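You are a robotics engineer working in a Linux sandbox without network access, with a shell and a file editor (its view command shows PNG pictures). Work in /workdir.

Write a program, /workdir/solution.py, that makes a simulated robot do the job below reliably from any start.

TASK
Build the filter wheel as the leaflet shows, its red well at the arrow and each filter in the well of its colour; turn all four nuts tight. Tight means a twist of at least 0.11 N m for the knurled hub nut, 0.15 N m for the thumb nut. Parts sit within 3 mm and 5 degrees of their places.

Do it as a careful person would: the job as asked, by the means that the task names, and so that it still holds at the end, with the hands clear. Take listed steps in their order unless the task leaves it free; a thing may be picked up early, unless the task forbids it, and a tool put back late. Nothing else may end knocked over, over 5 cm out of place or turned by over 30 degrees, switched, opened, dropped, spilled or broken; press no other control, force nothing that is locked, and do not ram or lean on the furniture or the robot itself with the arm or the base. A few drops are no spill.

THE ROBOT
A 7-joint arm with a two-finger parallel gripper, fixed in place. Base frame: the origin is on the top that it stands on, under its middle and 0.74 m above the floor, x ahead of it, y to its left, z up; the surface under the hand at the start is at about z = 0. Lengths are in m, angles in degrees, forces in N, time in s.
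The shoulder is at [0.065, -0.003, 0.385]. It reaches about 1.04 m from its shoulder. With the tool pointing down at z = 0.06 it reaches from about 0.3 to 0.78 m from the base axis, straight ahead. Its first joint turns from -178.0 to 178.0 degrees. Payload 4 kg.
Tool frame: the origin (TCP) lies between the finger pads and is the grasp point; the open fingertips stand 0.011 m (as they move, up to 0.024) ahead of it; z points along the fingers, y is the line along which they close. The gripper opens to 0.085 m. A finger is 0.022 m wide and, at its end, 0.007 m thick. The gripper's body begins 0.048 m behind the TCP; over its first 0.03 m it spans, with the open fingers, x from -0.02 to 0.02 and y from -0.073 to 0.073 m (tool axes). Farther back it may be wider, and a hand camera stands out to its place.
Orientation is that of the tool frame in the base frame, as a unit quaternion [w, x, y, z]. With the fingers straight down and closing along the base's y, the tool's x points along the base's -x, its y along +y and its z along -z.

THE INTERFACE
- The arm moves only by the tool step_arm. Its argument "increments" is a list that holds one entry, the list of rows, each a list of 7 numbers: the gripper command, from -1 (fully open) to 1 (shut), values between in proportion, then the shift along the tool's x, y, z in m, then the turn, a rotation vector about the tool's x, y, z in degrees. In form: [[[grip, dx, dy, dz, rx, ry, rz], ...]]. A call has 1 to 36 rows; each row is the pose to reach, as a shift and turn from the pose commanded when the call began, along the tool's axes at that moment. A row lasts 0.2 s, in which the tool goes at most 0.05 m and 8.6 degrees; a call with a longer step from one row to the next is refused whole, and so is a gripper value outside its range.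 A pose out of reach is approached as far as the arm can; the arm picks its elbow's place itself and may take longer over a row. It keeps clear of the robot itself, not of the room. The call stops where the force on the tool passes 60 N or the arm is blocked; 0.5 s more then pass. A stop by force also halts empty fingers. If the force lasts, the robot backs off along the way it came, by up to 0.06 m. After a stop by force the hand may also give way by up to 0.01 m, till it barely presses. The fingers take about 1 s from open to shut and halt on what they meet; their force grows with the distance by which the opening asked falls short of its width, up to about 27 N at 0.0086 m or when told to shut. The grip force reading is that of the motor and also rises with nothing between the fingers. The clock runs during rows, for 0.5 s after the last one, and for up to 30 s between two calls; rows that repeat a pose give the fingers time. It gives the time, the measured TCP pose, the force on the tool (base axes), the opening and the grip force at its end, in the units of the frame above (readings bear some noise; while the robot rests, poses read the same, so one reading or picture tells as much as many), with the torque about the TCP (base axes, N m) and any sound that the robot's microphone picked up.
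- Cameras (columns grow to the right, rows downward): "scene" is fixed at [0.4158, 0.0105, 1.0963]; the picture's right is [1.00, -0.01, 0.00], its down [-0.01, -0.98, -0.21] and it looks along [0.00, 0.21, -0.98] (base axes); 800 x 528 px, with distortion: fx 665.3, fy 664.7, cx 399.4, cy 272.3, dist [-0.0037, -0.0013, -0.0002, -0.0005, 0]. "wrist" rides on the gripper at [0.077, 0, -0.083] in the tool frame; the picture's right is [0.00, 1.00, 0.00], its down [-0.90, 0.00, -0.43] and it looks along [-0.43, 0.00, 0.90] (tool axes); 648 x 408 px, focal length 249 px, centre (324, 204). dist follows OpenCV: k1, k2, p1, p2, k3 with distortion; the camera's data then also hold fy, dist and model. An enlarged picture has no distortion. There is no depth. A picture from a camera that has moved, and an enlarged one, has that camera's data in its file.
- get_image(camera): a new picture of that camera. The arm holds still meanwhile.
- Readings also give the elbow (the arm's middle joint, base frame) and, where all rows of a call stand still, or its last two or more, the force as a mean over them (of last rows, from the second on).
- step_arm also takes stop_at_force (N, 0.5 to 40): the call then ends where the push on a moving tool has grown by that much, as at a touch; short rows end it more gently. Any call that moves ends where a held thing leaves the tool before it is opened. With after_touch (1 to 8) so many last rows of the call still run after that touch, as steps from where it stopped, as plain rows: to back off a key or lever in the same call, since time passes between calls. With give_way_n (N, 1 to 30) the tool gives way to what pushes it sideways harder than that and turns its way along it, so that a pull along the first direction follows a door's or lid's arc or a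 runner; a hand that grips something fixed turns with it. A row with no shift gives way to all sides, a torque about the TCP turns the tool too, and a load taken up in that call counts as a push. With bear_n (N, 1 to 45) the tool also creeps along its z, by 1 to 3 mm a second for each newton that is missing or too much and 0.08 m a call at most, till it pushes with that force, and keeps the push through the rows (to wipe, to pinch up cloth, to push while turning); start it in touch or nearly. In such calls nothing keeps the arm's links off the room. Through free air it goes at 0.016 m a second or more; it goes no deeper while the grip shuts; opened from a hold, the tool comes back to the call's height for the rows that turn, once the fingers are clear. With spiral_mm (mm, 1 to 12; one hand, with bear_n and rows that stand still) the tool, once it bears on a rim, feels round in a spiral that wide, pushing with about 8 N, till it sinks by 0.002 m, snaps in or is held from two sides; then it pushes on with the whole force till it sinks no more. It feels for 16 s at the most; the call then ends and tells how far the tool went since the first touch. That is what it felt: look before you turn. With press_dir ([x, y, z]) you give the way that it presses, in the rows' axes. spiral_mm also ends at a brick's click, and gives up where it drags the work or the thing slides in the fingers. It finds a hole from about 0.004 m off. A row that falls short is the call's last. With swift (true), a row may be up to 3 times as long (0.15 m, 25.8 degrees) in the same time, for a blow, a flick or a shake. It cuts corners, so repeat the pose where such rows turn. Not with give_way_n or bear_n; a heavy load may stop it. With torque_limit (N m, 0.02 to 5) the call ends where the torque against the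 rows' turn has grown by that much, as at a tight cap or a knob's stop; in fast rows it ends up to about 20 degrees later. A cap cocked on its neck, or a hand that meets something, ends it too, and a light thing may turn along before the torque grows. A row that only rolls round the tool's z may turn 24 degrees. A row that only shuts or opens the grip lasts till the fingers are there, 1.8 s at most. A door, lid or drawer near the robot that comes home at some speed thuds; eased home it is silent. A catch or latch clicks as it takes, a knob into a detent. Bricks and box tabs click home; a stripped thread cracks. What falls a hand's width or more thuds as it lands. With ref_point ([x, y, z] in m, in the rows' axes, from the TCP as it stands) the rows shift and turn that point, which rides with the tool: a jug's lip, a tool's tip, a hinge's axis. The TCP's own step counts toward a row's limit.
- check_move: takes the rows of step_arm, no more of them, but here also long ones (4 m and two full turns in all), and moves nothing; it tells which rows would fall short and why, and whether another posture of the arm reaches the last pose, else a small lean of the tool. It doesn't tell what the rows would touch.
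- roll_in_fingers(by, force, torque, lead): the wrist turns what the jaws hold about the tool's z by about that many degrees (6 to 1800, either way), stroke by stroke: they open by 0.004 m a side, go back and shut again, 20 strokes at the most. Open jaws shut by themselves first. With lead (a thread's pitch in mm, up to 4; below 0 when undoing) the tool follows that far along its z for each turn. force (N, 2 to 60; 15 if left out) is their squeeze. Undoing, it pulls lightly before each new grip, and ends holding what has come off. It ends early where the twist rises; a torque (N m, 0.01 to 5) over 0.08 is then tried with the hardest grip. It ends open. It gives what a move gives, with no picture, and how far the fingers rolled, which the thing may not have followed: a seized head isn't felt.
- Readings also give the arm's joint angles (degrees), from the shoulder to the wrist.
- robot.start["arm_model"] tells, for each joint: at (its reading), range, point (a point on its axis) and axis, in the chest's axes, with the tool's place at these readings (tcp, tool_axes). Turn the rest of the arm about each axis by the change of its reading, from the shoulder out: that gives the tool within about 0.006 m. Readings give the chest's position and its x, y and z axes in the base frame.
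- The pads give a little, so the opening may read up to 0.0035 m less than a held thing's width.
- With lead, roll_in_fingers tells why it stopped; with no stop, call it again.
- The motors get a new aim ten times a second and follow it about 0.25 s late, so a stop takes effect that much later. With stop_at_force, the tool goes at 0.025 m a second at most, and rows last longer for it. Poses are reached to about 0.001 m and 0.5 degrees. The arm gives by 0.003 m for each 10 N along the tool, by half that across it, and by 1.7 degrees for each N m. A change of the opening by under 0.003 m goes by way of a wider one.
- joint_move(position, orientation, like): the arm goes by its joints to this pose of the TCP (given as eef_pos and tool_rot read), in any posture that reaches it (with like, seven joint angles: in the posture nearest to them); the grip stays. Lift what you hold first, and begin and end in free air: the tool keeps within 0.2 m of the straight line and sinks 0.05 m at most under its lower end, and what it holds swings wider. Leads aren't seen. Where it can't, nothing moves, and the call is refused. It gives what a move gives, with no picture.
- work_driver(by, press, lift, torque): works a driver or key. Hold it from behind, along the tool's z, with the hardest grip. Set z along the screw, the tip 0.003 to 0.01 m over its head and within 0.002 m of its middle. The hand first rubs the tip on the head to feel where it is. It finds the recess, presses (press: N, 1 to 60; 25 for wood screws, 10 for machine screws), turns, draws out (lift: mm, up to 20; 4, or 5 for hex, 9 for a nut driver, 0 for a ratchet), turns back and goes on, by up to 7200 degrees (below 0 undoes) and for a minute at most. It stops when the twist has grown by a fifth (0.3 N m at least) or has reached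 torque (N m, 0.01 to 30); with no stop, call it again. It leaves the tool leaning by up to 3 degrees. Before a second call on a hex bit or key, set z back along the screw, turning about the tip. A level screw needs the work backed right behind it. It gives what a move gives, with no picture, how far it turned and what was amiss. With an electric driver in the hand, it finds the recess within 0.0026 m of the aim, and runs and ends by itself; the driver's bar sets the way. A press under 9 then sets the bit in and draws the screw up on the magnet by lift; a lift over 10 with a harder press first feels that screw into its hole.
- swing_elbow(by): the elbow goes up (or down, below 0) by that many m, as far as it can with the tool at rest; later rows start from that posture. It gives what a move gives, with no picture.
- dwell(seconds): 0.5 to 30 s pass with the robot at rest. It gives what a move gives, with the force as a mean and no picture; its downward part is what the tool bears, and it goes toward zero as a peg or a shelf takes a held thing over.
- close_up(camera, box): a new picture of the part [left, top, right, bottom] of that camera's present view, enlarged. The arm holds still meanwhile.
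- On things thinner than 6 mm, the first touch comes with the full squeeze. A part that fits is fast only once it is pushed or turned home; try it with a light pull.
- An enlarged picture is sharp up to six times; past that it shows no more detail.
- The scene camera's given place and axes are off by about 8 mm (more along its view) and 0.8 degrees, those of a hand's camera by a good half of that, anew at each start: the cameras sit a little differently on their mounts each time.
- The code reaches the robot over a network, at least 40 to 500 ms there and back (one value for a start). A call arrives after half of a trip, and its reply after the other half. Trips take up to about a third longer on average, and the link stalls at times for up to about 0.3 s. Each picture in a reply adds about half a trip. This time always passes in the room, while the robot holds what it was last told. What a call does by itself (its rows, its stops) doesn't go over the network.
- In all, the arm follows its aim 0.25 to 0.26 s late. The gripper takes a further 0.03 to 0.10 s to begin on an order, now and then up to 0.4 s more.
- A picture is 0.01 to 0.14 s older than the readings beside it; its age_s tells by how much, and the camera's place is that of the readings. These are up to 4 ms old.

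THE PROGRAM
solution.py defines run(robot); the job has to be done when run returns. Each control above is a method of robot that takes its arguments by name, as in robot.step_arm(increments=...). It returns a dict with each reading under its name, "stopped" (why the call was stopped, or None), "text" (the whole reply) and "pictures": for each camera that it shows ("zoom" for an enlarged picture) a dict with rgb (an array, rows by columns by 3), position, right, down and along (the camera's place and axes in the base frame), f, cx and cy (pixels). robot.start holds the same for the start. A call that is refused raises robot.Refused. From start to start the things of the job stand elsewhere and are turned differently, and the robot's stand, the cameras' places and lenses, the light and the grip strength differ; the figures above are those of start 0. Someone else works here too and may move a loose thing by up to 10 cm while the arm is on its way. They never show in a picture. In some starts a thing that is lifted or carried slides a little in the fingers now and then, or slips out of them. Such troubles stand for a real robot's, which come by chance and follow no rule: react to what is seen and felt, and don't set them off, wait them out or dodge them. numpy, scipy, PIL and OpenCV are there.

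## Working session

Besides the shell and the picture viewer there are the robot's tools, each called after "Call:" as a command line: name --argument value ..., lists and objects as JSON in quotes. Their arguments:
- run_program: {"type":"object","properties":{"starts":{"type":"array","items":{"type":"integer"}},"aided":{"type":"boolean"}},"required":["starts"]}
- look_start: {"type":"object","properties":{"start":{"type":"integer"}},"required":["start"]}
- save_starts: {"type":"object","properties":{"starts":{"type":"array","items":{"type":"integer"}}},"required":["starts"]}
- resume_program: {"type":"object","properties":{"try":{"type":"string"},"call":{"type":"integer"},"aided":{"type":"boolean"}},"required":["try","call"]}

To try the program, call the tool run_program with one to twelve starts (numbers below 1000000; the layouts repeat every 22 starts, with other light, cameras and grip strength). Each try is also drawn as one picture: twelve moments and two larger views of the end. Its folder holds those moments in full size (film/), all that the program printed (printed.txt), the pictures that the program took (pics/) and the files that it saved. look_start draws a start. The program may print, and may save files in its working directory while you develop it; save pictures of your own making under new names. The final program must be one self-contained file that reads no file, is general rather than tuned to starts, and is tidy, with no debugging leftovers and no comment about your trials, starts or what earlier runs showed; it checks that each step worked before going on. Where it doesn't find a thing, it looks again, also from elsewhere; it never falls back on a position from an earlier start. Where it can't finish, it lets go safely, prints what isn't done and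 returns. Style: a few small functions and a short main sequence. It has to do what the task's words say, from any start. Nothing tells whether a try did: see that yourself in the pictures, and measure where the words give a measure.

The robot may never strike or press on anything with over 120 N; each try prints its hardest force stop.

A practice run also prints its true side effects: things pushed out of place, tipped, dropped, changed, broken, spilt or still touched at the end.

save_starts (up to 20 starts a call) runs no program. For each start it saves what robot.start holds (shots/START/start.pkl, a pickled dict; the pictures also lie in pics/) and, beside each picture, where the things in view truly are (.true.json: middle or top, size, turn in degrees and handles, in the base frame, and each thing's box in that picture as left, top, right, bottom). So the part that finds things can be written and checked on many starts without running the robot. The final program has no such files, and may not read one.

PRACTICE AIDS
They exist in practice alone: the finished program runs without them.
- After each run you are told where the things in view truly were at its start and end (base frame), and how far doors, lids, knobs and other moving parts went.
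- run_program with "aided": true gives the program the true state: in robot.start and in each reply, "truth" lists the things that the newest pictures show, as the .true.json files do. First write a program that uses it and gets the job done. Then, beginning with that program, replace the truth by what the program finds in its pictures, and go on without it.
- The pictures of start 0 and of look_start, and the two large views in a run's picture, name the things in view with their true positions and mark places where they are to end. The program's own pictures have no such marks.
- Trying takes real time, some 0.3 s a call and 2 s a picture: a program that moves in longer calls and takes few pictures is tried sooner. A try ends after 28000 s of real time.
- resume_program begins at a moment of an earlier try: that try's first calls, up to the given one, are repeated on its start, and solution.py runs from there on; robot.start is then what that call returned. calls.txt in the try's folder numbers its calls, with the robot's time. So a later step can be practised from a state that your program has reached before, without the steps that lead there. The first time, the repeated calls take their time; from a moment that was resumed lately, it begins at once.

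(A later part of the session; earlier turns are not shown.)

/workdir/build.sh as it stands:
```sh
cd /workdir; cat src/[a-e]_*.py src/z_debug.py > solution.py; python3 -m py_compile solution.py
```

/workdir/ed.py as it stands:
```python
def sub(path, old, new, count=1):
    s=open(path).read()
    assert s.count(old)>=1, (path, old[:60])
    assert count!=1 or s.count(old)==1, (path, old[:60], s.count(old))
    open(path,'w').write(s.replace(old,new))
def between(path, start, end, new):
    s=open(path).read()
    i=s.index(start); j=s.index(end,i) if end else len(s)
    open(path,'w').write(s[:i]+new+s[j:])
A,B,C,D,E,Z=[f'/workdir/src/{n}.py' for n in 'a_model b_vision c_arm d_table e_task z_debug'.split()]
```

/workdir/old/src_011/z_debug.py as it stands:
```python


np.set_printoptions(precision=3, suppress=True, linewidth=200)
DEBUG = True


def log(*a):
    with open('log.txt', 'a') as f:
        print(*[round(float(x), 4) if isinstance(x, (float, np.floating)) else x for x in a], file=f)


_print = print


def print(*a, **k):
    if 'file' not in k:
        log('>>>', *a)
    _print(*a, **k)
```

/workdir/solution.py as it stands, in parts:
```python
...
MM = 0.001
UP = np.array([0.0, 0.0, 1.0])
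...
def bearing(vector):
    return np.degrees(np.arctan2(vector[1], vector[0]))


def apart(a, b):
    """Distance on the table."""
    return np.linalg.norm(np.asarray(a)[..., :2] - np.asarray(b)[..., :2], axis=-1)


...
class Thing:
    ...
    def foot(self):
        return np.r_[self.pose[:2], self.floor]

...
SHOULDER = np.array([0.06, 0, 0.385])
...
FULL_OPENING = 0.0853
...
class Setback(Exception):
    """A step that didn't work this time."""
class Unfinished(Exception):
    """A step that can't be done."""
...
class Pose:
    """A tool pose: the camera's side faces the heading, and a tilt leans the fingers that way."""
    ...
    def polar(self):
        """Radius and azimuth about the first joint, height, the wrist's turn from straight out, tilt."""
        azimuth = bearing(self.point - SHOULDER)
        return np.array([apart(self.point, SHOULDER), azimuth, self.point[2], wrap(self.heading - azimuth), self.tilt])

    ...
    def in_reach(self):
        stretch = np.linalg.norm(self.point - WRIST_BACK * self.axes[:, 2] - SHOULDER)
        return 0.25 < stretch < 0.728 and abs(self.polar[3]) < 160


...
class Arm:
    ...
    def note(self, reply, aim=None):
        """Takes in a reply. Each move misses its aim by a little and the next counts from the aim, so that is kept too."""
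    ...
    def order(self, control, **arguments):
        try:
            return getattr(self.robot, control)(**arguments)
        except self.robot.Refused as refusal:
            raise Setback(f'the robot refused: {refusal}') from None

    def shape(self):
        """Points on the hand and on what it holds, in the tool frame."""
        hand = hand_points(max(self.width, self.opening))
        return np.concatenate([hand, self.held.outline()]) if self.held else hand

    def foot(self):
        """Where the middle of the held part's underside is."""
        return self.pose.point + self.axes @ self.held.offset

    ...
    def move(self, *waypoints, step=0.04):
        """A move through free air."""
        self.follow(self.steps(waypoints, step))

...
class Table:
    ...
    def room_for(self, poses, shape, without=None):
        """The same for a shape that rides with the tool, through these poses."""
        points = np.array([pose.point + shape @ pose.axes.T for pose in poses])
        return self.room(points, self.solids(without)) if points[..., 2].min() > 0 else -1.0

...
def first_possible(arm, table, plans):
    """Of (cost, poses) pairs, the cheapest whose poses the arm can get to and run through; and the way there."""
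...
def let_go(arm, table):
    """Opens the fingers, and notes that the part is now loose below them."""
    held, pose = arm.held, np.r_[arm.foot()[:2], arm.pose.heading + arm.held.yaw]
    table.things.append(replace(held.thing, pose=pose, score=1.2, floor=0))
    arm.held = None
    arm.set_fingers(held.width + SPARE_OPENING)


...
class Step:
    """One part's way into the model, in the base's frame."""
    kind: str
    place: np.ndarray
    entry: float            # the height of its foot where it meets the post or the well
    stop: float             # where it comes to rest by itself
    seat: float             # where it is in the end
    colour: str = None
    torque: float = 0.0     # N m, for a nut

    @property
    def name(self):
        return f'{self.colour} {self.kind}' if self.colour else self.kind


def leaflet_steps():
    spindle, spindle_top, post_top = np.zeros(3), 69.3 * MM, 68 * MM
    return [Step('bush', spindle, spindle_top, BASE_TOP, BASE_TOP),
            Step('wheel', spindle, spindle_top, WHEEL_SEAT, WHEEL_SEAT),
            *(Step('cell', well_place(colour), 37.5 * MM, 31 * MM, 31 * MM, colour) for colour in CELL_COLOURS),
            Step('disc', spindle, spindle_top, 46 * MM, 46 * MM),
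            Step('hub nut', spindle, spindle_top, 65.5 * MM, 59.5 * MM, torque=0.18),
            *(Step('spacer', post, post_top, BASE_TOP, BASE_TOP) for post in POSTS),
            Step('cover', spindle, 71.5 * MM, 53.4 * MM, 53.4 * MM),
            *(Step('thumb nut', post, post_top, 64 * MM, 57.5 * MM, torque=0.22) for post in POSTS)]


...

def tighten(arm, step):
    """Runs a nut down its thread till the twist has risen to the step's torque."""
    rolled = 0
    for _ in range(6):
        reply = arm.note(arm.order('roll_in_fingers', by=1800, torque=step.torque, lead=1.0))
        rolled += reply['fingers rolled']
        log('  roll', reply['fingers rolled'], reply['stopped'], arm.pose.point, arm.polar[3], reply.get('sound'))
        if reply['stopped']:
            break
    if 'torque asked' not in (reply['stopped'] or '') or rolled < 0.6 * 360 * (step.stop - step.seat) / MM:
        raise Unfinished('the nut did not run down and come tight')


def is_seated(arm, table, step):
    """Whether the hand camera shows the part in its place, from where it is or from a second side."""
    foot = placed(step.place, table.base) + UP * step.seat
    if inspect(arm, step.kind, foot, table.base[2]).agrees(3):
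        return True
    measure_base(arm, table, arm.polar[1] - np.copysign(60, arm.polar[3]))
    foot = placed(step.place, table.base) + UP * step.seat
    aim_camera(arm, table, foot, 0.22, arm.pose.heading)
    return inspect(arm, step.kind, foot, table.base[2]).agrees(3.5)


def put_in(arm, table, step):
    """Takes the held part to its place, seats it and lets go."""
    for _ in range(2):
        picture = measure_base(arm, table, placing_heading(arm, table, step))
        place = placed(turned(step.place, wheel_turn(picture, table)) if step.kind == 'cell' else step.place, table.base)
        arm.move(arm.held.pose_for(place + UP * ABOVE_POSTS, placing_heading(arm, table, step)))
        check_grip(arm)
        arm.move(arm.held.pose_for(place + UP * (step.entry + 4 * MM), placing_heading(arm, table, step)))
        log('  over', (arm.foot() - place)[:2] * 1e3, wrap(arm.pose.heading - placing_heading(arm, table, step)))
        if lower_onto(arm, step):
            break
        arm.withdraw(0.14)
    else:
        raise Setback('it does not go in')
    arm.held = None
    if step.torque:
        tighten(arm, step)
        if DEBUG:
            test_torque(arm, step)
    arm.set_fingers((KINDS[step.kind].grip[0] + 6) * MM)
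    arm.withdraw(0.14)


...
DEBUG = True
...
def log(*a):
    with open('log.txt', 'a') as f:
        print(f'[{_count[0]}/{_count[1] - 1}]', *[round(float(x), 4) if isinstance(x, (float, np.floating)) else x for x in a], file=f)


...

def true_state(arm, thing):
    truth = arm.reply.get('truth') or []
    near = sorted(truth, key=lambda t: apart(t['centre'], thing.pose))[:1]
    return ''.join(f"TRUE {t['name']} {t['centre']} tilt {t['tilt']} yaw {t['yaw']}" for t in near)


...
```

Call:
run_program --starts '[104,100]' --aided true

```text
start 104: the program ran to its end; ended at 1877 s after 839 calls; force stops 0; side effects: none; picture: runs/019_start104/film.png
truly, at the start (base frame, m): wheel base middle [0.465, 0.296, 0.035], turned 1.0 degrees; bronze bush middle [0.479, 0.089, 0.006], turned -35.0 degrees; filter wheel middle [0.22, 0.347, 0.009], turned 121.0 degrees; filter cell middle [0.798, 0.345, 0.008], turned 94.0 degrees; filter cell middle [0.504, 0.453, 0.008], turned -46.0 degrees; filter cell middle [0.447, 0.147, 0.008], turned -54.0 degrees; filter cell middle [0.784, 0.242, 0.008], turned -15.0 degrees; filter cell middle [0.676, 0.199, 0.008], turned 171.0 degrees; filter cell middle [0.597, 0.156, 0.008], turned 34.0 degrees; clamp disc middle [0.026, 0.326, 0.007], turned 134.0 degrees; spacer sleeve middle [0.102, 0.379, 0.019], turned 33.0 degrees; spacer sleeve middle [0.112, 0.48, 0.019], turned -30.0 degrees; spacer sleeve middle [0.346, 0.447, 0.019], turned 151.0 degrees; wheel cover middle [0.675, 0.411, 0.009], turned 0.0 degrees; knurled hub nut middle [0.391, 0.147, 0.006], turned 91.0 degrees; thumb nut middle [0.656, 0.254, 0.007], turned 90.0 degrees
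truly, at the end (base frame, m): wheel base middle [0.463, 0.297, 0.035], turned 0.0 degrees; filter wheel middle [0.464, 0.295, 0.037], turned 0.0 degrees; filter cell middle [0.798, 0.345, 0.008], turned 94.0 degrees; filter cell middle [0.504, 0.453, 0.008], turned -46.0 degrees; filter cell middle [0.447, 0.147, 0.008], turned -54.0 degrees; filter cell middle [0.784, 0.242, 0.008], turned -15.0 degrees; filter cell middle [0.676, 0.199, 0.008], turned 171.0 degrees; filter cell middle [0.597, 0.156, 0.008], turned 34.0 degrees; clamp disc middle [0.463, 0.296, 0.053], turned 73.0 degrees; spacer sleeve middle [0.463, 0.373, 0.034], turned 39.0 degrees; spacer sleeve middle [0.538, 0.241, 0.034], turned -149.0 degrees; spacer sleeve middle [0.389, 0.24, 0.034], turned 78.0 degrees; wheel cover middle [0.463, 0.306, 0.062], turned 0.0 degrees; knurled hub nut middle [0.463, 0.295, 0.066], turned 103.0 degrees; thumb nut middle [0.463, 0.373, 0.064], turned 82.0 degrees; thumb nut middle [0.538, 0.24, 0.064], turned -20.0 degrees
The filter wheel is built.

start 100: the program ran to its end; ended at 1866 s after 835 calls; force stops 0; side effects: none; picture: runs/019_start100/film.png
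truly, at the start (base frame, m): wheel base middle [0.385, 0.296, 0.035], turned -1.0 degrees; bronze bush middle [0.221, 0.161, 0.006], turned 107.0 degrees; filter cell middle [0.392, 0.438, 0.008], turned 131.0 degrees; filter cell middle [0.477, 0.105, 0.008], turned -144.0 degrees; filter cell middle [0.471, 0.459, 0.008], turned 28.0 degrees; filter cell middle [0.805, 0.244, 0.008], turned -128.0 degrees; filter cell middle [0.568, 0.173, 0.008], turned -173.0 degrees; filter cell middle [0.281, 0.443, 0.008], turned 23.0 degrees; clamp disc middle [-0.021, 0.445, 0.007], turned -147.0 degrees; spacer sleeve middle [-0.071, 0.349, 0.019], turned -81.0 degrees; spacer sleeve middle [0.129, 0.504, 0.019], turned 170.0 degrees; wheel cover middle [0.617, 0.379, 0.009], turned 4.0 degrees; knurled hub nut middle [0.012, 0.327, 0.006], turned 28.0 degrees; thumb nut middle [0.539, 0.258, 0.007], turned 136.0 degrees; thumb nut middle [0.69, 0.17, 0.007], turned 62.0 degrees; thumb nut middle [0.793, 0.485, 0.007], turned 119.0 degrees
truly, at the end (base frame, m): wheel base middle [0.385, 0.296, 0.035], turned 0.0 degrees; filter wheel middle [0.385, 0.295, 0.037], turned 0.0 degrees; filter cell middle [0.392, 0.438, 0.008], turned 131.0 degrees; filter cell middle [0.477, 0.105, 0.008], turned -144.0 degrees; filter cell middle [0.471, 0.459, 0.008], turned 28.0 degrees; filter cell middle [0.805, 0.244, 0.008], turned -128.0 degrees; filter cell middle [0.568, 0.173, 0.008], turned -173.0 degrees; filter cell middle [0.281, 0.443, 0.008], turned 23.0 degrees; clamp disc middle [0.385, 0.294, 0.053], turned 151.0 degrees; spacer sleeve middle [0.46, 0.239, 0.034], turned 119.0 degrees; spacer sleeve middle [0.309, 0.24, 0.034], turned 178.0 degrees; spacer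 sleeve middle [0.386, 0.373, 0.034], turned 158.0 degrees; wheel cover middle [0.384, 0.305, 0.062], turned -1.0 degrees; knurled hub nut middle [0.385, 0.294, 0.066], turned -23.0 degrees; thumb nut middle [0.309, 0.24, 0.064], turned 126.0 degrees; thumb nut middle [0.385, 0.372, 0.064], turned 65.0 degrees
The filter wheel is built.
```

```bash
cd /workdir && for s in 104 100; do grep -E "TORQUE|  T |second roll|open|closed|HEARD|ELBOW|>>>" runs/019_start$s/log.txt | sed 's/^\[[0-9/]*\] *//' | awk '/^T /{printf "%s/%s%s ", $3,$4,($6?"("$6")":""); next} {print ""; printf "%s ", $0}' | cut -c1-330; done
```

```text
ELBOW -0.2284 -0.0307 None [6.0, 39.9, -8.5, 116.6, 12.8, 24.3, -12.1] 
TORQUE hub nut [(0.066, 107.0)] 
open [(0.066, 107.0)] 
closed 0.0256 26.6 [(0.066, 107.0)] 0.04/-60.6 0.024/-61.7(107.0)]) -0.046/-62.6 -0.06/-63.9(107.0)]) -0.08/-65.1 -0.062/-66.6(107.0)]) -0.072/-67.5 -0.138/-68.7(107.0)]) -0.134/-69.6 0.03/-70.7(107.0)]) 
opened [(0.066, 107.0)] 
second roll 2.0 the twist at the wrist rose to the torque asked for None [(0.066, 103.0)] 
open [(0.066, 103.0)] 
closed 0.0258 26.2 [(0.066, 103.0)] 0.024/-33.0 -0.05/-34.0(104.0)]) -0.03/-34.9 -0.056/-36.1(104.0)]) -0.12/-37.3 -0.13/-38.4(104.0)]) -0.17/-39.4 0.002/-40.2(104.0)]) 
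opened [(0.066, 104.0)] 
TORQUE thumb nut [(0.064, 91.0)] 
open [(0.064, 91.0)] 
closed 0.0226 27.0 [(0.064, 91.0)] -0.014/-91.0 -0.03/-91.9(91.0)]) -0.026/-93.1 -0.044/-94.4(92.0)]) -0.056/-95.6 -0.064/-96.7(93.0)]) -0.062/-97.9 -0.002/-98.8(94.0)]) 0.04/-100.0 0.042/-101.2(93.0)]) 
opened [(0.064, 93.0)] 
second roll 279.0 the twist at the wrist rose to the torque asked for None [(0.064, 80.0)] 
open [(0.064, 80.0)] 
closed 0.0225 27.1 [(0.064, 80.0)] -0.118/3.5 -0.082/2.3(81.0)]) -0.108/1.4 -0.098/-0.3(83.0)]) 0.016/-1.1 0.042/-2.1(83.0)]) 0.076/-2.9 0.124/-4.3(82.0)]) 
opened [(0.064, 82.0)] 
TORQUE thumb nut [] 
open [] 
closed 0.0226 26.3 [] -0.068/-60.9 -0.032/-62.1 -0.064/-62.9 -0.052/-63.8 -0.088/-64.9 -0.084/-66.0 -0.056/-66.6 0.052/-67.5 0.102/-68.4 0.096/-69.5 
opened [] 
second roll 1.0 the twist at the wrist rose to the torque asked for None [] 
open [] 
closed 0.0222 26.4 [] -0.068/-36.7 -0.07/-37.5 -0.134/-38.6 -0.108/-40.0 -0.06/-40.5 0.008/-41.2 0.054/-42.1 0.1/-43.3 
opened [] 
TORQUE thumb nut [] 
open [] 
closed 0.0227 26.7 [] -0.028/-91.5 -0.03/-92.7 -0.06/-93.9 -0.034/-94.9 -0.048/-96.1 -0.046/-97.2 -0.062/-98.2 -0.004/-99.3 0.02/-100.1 0.104/-101.3 
opened [] 
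second roll 2.0 the twist at the wrist rose to the torque asked for None [] 
open [] 
closed 0.0224 26.7 [] -0.074/-63.0 -0.046/-64.0 -0.088/-65.2 -0.094/-66.5 -0.022/-67.4 0.082/-68.3 0.09/-69.1 0.096/-70.2 
opened [] 
>>> The filter wheel is built. 

ELBOW -0.1332 -0.0684 None [59.5, 34.3, -20.8, 118.0, 22.8, 31.4, -22.2] 
TORQUE hub nut [(0.066, -22.0)] 
open [(0.066, -22.0)] 
closed 0.0257 36.7 [(0.066, -22.0)] 0.014/-57.1 0.024/-58.4(-23.0)]) 0.002/-59.5 -0.024/-60.5(-22.0)]) -0.086/-61.4 -0.16/-62.3(-22.0)]) -0.18/-63.6 -0.152/-64.4(-21.0)]) 0.062/-65.5 0.134/-66.4(-22.0)]) 
opened [(0.066, -22.0)] 
second roll 1.0 the twist at the wrist rose to the torque asked for None [(0.066, -25.0)] 
open [(0.066, -25.0)] 
closed 0.0255 37.0 [(0.066, -25.0)] 0.026/-29.9 -0.076/-30.9(-25.0)]) -0.018/-32.1 -0.058/-32.8(-25.0)]) -0.09/-34.1 -0.174/-35.2(-24.0)]) -0.164/-36.1 0.058/-36.9(-24.0)]) 
opened [(0.066, -24.0)] 
TORQUE thumb nut [(0.064, 74.0)] 
open [(0.064, 74.0)] 
closed 0.0227 37.0 [(0.064, 74.0)] -0.014/1.9 -0.038/1.2 -0.008/-0.1 -0.09/-1.0 -0.122/-2.4 -0.096/-3.3 -0.052/-4.2 0.04/-5.1 0.102/-6.4 0.096/-7.5 
opened [] 
second roll 1.0 the twist at the wrist rose to the torque asked for None [(0.064, 62.0)] 
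open [(0.064, 62.0)] 
closed 0.0229 36.7 [(0.064, 62.0)] -0.07/23.9 -0.034/23.0(63.0)]) -0.092/21.7 -0.178/20.5(65.0)]) -0.03/19.4 -0.016/18.8(65.0)]) 0.104/17.7 0.17/16.9(64.0)]) 
opened [(0.064, 64.0)] 
TORQUE thumb nut [(0.064, 134.0)] 
open [(0.064, 134.0)] 
closed 0.0227 36.8 [(0.064, 134.0)] -0.09/-62.8 -0.048/-63.7(135.0)]) -0.098/-65.0 -0.108/-65.7(137.0)]) -0.126/-66.8 -0.018/-67.1(140.0)]) 0.018/-68.1 0.076/-69.1(138.0)]) 0.07/-70.0 0.092/-70.5(136.0)]) 
opened [(0.064, 136.0)] 
second roll 10.0 the twist at the wrist rose to the torque asked for None [(0.064, 123.0)] 
open [(0.064, 123.0)] 
closed 0.0225 36.5 [(0.064, 123.0)] -0.112/-45.2 -0.15/-46.3(124.0)]) -0.206/-47.1 -0.18/-47.9(127.0)]) -0.062/-48.5 0.04/-49.3(127.0)]) 0.11/-50.1 0.166/-50.7(126.0)]) 
opened [(0.064, 126.0)] 
TORQUE thumb nut [] 
open [] 
closed 0.023 36.7 [] -0.066/-64.6 -0.062/-65.8 -0.04/-66.9 -0.084/-67.9 -0.126/-68.9 -0.036/-69.8 0.022/-70.7 0.03/-71.9 0.044/-73.0 0.082/-73.9 
opened [] 
second roll 1.0 the twist at the wrist rose to the torque asked for None [] 
open [] 
closed 0.0225 36.4 [] -0.114/-39.7 -0.038/-41.1 -0.086/-41.9 -0.086/-42.9 -0.158/-43.9 -0.08/-44.9 0.008/-45.5 0.054/-46.7 
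opened [] 
>>> The filter wheel is built. 
```

```bash
cd /workdir && sh build.sh && cat > torq.py <<'EOF'


def leaflet_steps(_all=leaflet_steps):
    return [s for s in _all() if s.kind != 'cell']


def true_wheel(arm, table):
    pass


def test_torque(arm, step):
    robot = arm.robot
    def nut():
        r = robot.close_up(camera='wrist', box=[280, 250, 368, 330])
        return [t['yaw'] for t in r.get('truth', []) if 'nut' in t['name'] and apart(t['centre'], arm.pose.point) < 0.01]
    def rows(g, a, **k):
        return arm.note(robot.step_arm(increments=[[[g, 0, 0, 0, 0, 0, x] for x in a]], **k))
    g = 1 - 2 * arm.width / FULL_OPENING
    log('TORQUE', step.name, nut())
    rows(g, [-20, -40, -60, -80, -100, -100])
    for T in ((0.11, 0.13, 0.15, 0.18, 0.18, 0.21, 0.24, 0.27) if step.kind == 'hub nut' else (0.15, 0.17, 0.19, 0.22, 0.22, 0.25, 0.28, 0.31)):
        t0 = arm.reply['t']
        r = arm.note(robot.roll_in_fingers(by=90, torque=T, lead=1.0))
        log('  ladder', T, r['fingers rolled'], 'asked' in (r['stopped'] or ''), r.get('sound'), round(r['t'] - t0, 1), nut())
EOF
cat torq.py >> solution.py
```

```text
(no output)
```

Call:
run_program --starts '[104,100]' --aided true

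```text
start 104: the program ran to its end; ended at 1645 s after 387 calls; force stops 0; side effects: none; picture: runs/020_start104/film.png
truly, at the start (base frame, m): wheel base middle [0.465, 0.296, 0.035], turned 1.0 degrees; bronze bush middle [0.479, 0.089, 0.006], turned -35.0 degrees; filter wheel middle [0.22, 0.347, 0.009], turned 121.0 degrees; filter cell middle [0.798, 0.345, 0.008], turned 94.0 degrees; filter cell middle [0.504, 0.453, 0.008], turned -46.0 degrees; filter cell middle [0.447, 0.147, 0.008], turned -54.0 degrees; filter cell middle [0.784, 0.242, 0.008], turned -15.0 degrees; filter cell middle [0.676, 0.199, 0.008], turned 171.0 degrees; filter cell middle [0.597, 0.156, 0.008], turned 34.0 degrees; clamp disc middle [0.026, 0.326, 0.007], turned 134.0 degrees; spacer sleeve middle [0.102, 0.379, 0.019], turned 33.0 degrees; spacer sleeve middle [0.112, 0.48, 0.019], turned -30.0 degrees; spacer sleeve middle [0.346, 0.447, 0.019], turned 151.0 degrees; wheel cover middle [0.675, 0.411, 0.009], turned 0.0 degrees; knurled hub nut middle [0.391, 0.147, 0.006], turned 91.0 degrees; thumb nut middle [0.656, 0.254, 0.007], turned 90.0 degrees
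truly, at the end (base frame, m): wheel base middle [0.464, 0.295, 0.035], turned 0.0 degrees; filter wheel middle [0.464, 0.293, 0.037], turned 0.0 degrees; filter cell middle [0.798, 0.345, 0.008], turned 94.0 degrees; filter cell middle [0.504, 0.453, 0.008], turned -46.0 degrees; filter cell middle [0.447, 0.147, 0.008], turned -54.0 degrees; filter cell middle [0.784, 0.242, 0.008], turned -15.0 degrees; filter cell middle [0.676, 0.199, 0.008], turned 171.0 degrees; filter cell middle [0.597, 0.156, 0.008], turned 34.0 degrees; clamp disc middle [0.464, 0.294, 0.053], turned 72.0 degrees; spacer sleeve middle [0.539, 0.238, 0.034], turned -87.0 degrees; spacer sleeve middle [0.388, 0.238, 0.034], turned -77.0 degrees; spacer sleeve middle [0.463, 0.371, 0.034], turned -175.0 degrees; wheel cover middle [0.464, 0.303, 0.062], turned 0.0 degrees; knurled hub nut middle [0.464, 0.293, 0.066], turned 102.0 degrees; thumb nut middle [0.464, 0.371, 0.064], turned 80.0 degrees; thumb nut middle [0.539, 0.238, 0.064], turned -26.0 degrees
The filter wheel is built.

start 100: the program ran to its end; ended at 1669 s after 382 calls; force stops 0; side effects: none; picture: runs/020_start100/film.png
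truly, at the start (base frame, m): wheel base middle [0.385, 0.296, 0.035], turned -1.0 degrees; bronze bush middle [0.221, 0.161, 0.006], turned 107.0 degrees; filter cell middle [0.392, 0.438, 0.008], turned 131.0 degrees; filter cell middle [0.477, 0.105, 0.008], turned -144.0 degrees; filter cell middle [0.471, 0.459, 0.008], turned 28.0 degrees; filter cell middle [0.805, 0.244, 0.008], turned -128.0 degrees; filter cell middle [0.568, 0.173, 0.008], turned -173.0 degrees; filter cell middle [0.281, 0.443, 0.008], turned 23.0 degrees; clamp disc middle [-0.021, 0.445, 0.007], turned -147.0 degrees; spacer sleeve middle [-0.071, 0.349, 0.019], turned -81.0 degrees; spacer sleeve middle [0.129, 0.504, 0.019], turned 170.0 degrees; wheel cover middle [0.617, 0.379, 0.009], turned 4.0 degrees; knurled hub nut middle [0.012, 0.327, 0.006], turned 28.0 degrees; thumb nut middle [0.539, 0.258, 0.007], turned 136.0 degrees; thumb nut middle [0.69, 0.17, 0.007], turned 62.0 degrees; thumb nut middle [0.793, 0.485, 0.007], turned 119.0 degrees
truly, at the end (base frame, m): wheel base middle [0.384, 0.296, 0.035], turned 0.0 degrees; filter wheel middle [0.384, 0.295, 0.037], turned 0.0 degrees; filter cell middle [0.392, 0.438, 0.008], turned 131.0 degrees; filter cell middle [0.477, 0.105, 0.008], turned -144.0 degrees; filter cell middle [0.471, 0.459, 0.008], turned 28.0 degrees; filter cell middle [0.805, 0.244, 0.008], turned -128.0 degrees; filter cell middle [0.568, 0.173, 0.008], turned -173.0 degrees; filter cell middle [0.281, 0.443, 0.008], turned 23.0 degrees; clamp disc middle [0.384, 0.294, 0.053], turned 153.0 degrees; spacer sleeve middle [0.459, 0.24, 0.034], turned 124.0 degrees; spacer sleeve middle [0.384, 0.372, 0.034], turned -128.0 degrees; spacer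 sleeve middle [0.309, 0.239, 0.034], turned 104.0 degrees; wheel cover middle [0.384, 0.305, 0.062], turned 0.0 degrees; knurled hub nut middle [0.384, 0.294, 0.066], turned -25.0 degrees; thumb nut middle [0.309, 0.239, 0.064], turned 123.0 degrees; thumb nut middle [0.384, 0.372, 0.064], turned -76.0 degrees
The filter wheel is built.
```

```bash
cd /workdir && for s in 104 100; do grep -E "TORQUE|ladder|HEARD|>>>" runs/020_start$s/log.txt | sed 's/^\[[0-9/]*\] *//' | awk '/^ladder /{printf "| %s r%s %s %ss %s ", $2,$3,substr($4,1,1),$6,$7; next} {print ""; printf "%s ", $0}' | cut -c1-330; done
```

```text
TORQUE hub nut [108.0] | 0.11 r11.0 T 11.8s [107.0] | 0.13 r1.0 T 11.7s [105.0] | 0.15 r2.0 T 11.7s [104.0] | 0.18 r1.0 T 11.6s [103.0] | 0.18 r1.0 T 11.6s [103.0] | 0.21 r0.0 T 11.6s [103.0] | 0.24 r0.0 T 11.7s [103.0] | 0.27 r1.0 T 11.6s [103.0] 
TORQUE thumb nut [88.0] | 0.15 r11.0 T 11.5s [86.0] | 0.17 r2.0 T 11.4s [84.0] | 0.19 r1.0 T 11.4s [82.0] | 0.22 r1.0 T 11.3s [82.0] | 0.22 r1.0 T 11.4s [82.0] | 0.25 r0.0 T 11.4s [81.0] | 0.28 r77.0 T 16.5s [80.0] | 0.31 r62.0 T 20.5s [80.0] 
TORQUE thumb nut [] | 0.15 r11.0 T 11.2s [] | 0.17 r2.0 T 11.4s [] | 0.19 r2.0 T 11.4s [] | 0.22 r1.0 T 11.3s [] | 0.22 r1.0 T 11.3s [] | 0.25 r1.0 T 11.4s [] | 0.28 r90.0 F 15.5s [] | 0.31 r1.0 T 11.4s [] 
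TORQUE thumb nut [] | 0.15 r2.0 T 11.4s [] | 0.17 r1.0 T 11.4s [] | 0.19 r2.0 T 11.5s [] | 0.22 r2.0 T 11.4s [] | 0.22 r2.0 T 11.4s [] | 0.25 r1.0 T 11.4s [] | 0.28 r43.0 T 14.0s [] | 0.31 r90.0 F 16.2s [] 
>>> The filter wheel is built. 

TORQUE hub nut [-22.0] | 0.11 r11.0 T 11.9s [-24.0] | 0.13 r1.0 T 11.8s [-25.0] | 0.15 r1.0 T 11.8s [-25.0] | 0.18 r1.0 T 12.1s [-26.0] | 0.18 r0.0 T 11.8s [-26.0] | 0.21 r1.0 T 11.8s [-26.0] | 0.24 r1.0 T 11.7s [-26.0] | 0.27 r1.0 T 11.8s [-26.0] 
TORQUE thumb nut [-62.0] | 0.15 r1.0 T 11.5s [-63.0] | 0.17 r2.0 T 11.4s [-64.0] | 0.19 r0.0 T 11.5s [-66.0] | 0.22 r1.0 T 11.6s [-69.0] | 0.22 r1.0 T 11.5s [-73.0] | 0.25 r1.0 T 11.5s [-75.0] | 0.28 r1.0 T 11.3s [-76.0] | 0.31 r1.0 T 11.3s [-77.0] 
TORQUE thumb nut [136.0] | 0.15 r2.0 T 11.5s [135.0] | 0.17 r1.0 T 11.5s [132.0] | 0.19 r1.0 T 11.5s [131.0] | 0.22 r1.0 T 11.6s [128.0] | 0.22 r1.0 T 11.8s [126.0] | 0.25 r1.0 T 11.6s [124.0] | 0.28 r1.0 T 11.5s [123.0] | 0.31 r1.0 T 11.6s [123.0] 
TORQUE thumb nut [94.0] | 0.15 r2.0 T 11.5s [] | 0.17 r0.0 T 11.5s [] | 0.19 r1.0 T 11.0s [] | 0.22 r2.0 T 11.5s [] | 0.22 r1.0 T 11.5s [] | 0.25 r2.0 T 11.5s [] | 0.28 r1.0 T 11.7s [] | 0.31 r1.0 T 11.6s [] 
>>> The filter wheel is built. 
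```

```bash
cd /workdir && cat > e5.py <<'EOF'
from ed import *
between(E, "def tighten", "def is_seated", '''def tighten(arm, step):
    """Runs a nut down its thread till the twist rises past the step's torque, then makes sure with harder strokes."""
    rolled = 0
    for _ in range(6):
        reply = arm.note(arm.order('roll_in_fingers', by=1800, torque=1.4 * step.torque, lead=1.0))
        rolled += reply['fingers rolled']
        log('  roll', reply['fingers rolled'], reply['stopped'], arm.pose.point, arm.polar[3], reply.get('sound'))
        if reply['stopped']:
            break
    if 'torque asked' not in (reply['stopped'] or '') or rolled < 0.6 * 360 * (step.stop - step.seat) / MM:
        raise Unfinished('the nut did not run down and come tight')
    for _ in range(3):
        reply = arm.note(arm.order('roll_in_fingers', by=45, torque=2 * step.torque, lead=1.0))
        log('  more', reply['fingers rolled'], reply['stopped'], reply.get('sound'), test_torque(arm, step))


''')
sub(E, """        if DEBUG:
            test_torque(arm, step)
""", "")
sub(E, "torque=0.18", "torque=0.11"); sub(E, "torque=0.22", "torque=0.15")
sub(E, "# N m, for a nut", "# N m, the twist at which a nut is tight")
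between(Z, "def test_torque", "def true_state", '''def test_torque(arm, step):
    return [t['yaw'] for t in arm.reply.get('truth') or [] if 'nut' in t['name'] and apart(t['centre'], arm.pose.point) < 0.01]


''')
EOF
python3 e5.py && sh build.sh && cat > drops.py <<'EOF'


_fetch, _drops = fetch, {'n': 0, 'rng': None}


def fetch(arm, table, step, tried):
    _fetch(arm, table, step, tried)
    if _drops['rng'] is None:
        _drops['rng'] = np.random.default_rng(int(abs(table.base[0]) * 1e7) % 100000)
    rng = _drops['rng']
    chance = {'bush': 0.4, 'cell': 0.17, 'hub nut': 0.5, 'spacer': 0.33, 'thumb nut': 0.4}.get(step.kind, 0)
    if _drops.get(id(step)) or rng.random() > chance:
        return
    _drops[id(step)] = 1
    spot = arm.foot() * [1, 1, 0]
    plans = [(rng.random(), [Pose(spot + UP * (0.065 if tilt > 30 else 0.085), bearing(spot - SHOULDER) + turn, tilt)])
             for turn in np.arange(-120, 121, 30) for tilt in (48, 20, -25)]
    plans = [p for p in plans if p[1][0].in_reach() and table.room_for(p[1], arm.shape()) > 0.015]
    if not plans:
        return
    arm.move(*first_possible(arm, table, plans)[1])
    log('DROP', step.name, arm.pose.point, arm.pose.tilt)
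    let_go(arm, table)
    raise Setback('TEST DROP')
EOF
cat drops.py >> solution.py
```

```text
(no output)
```

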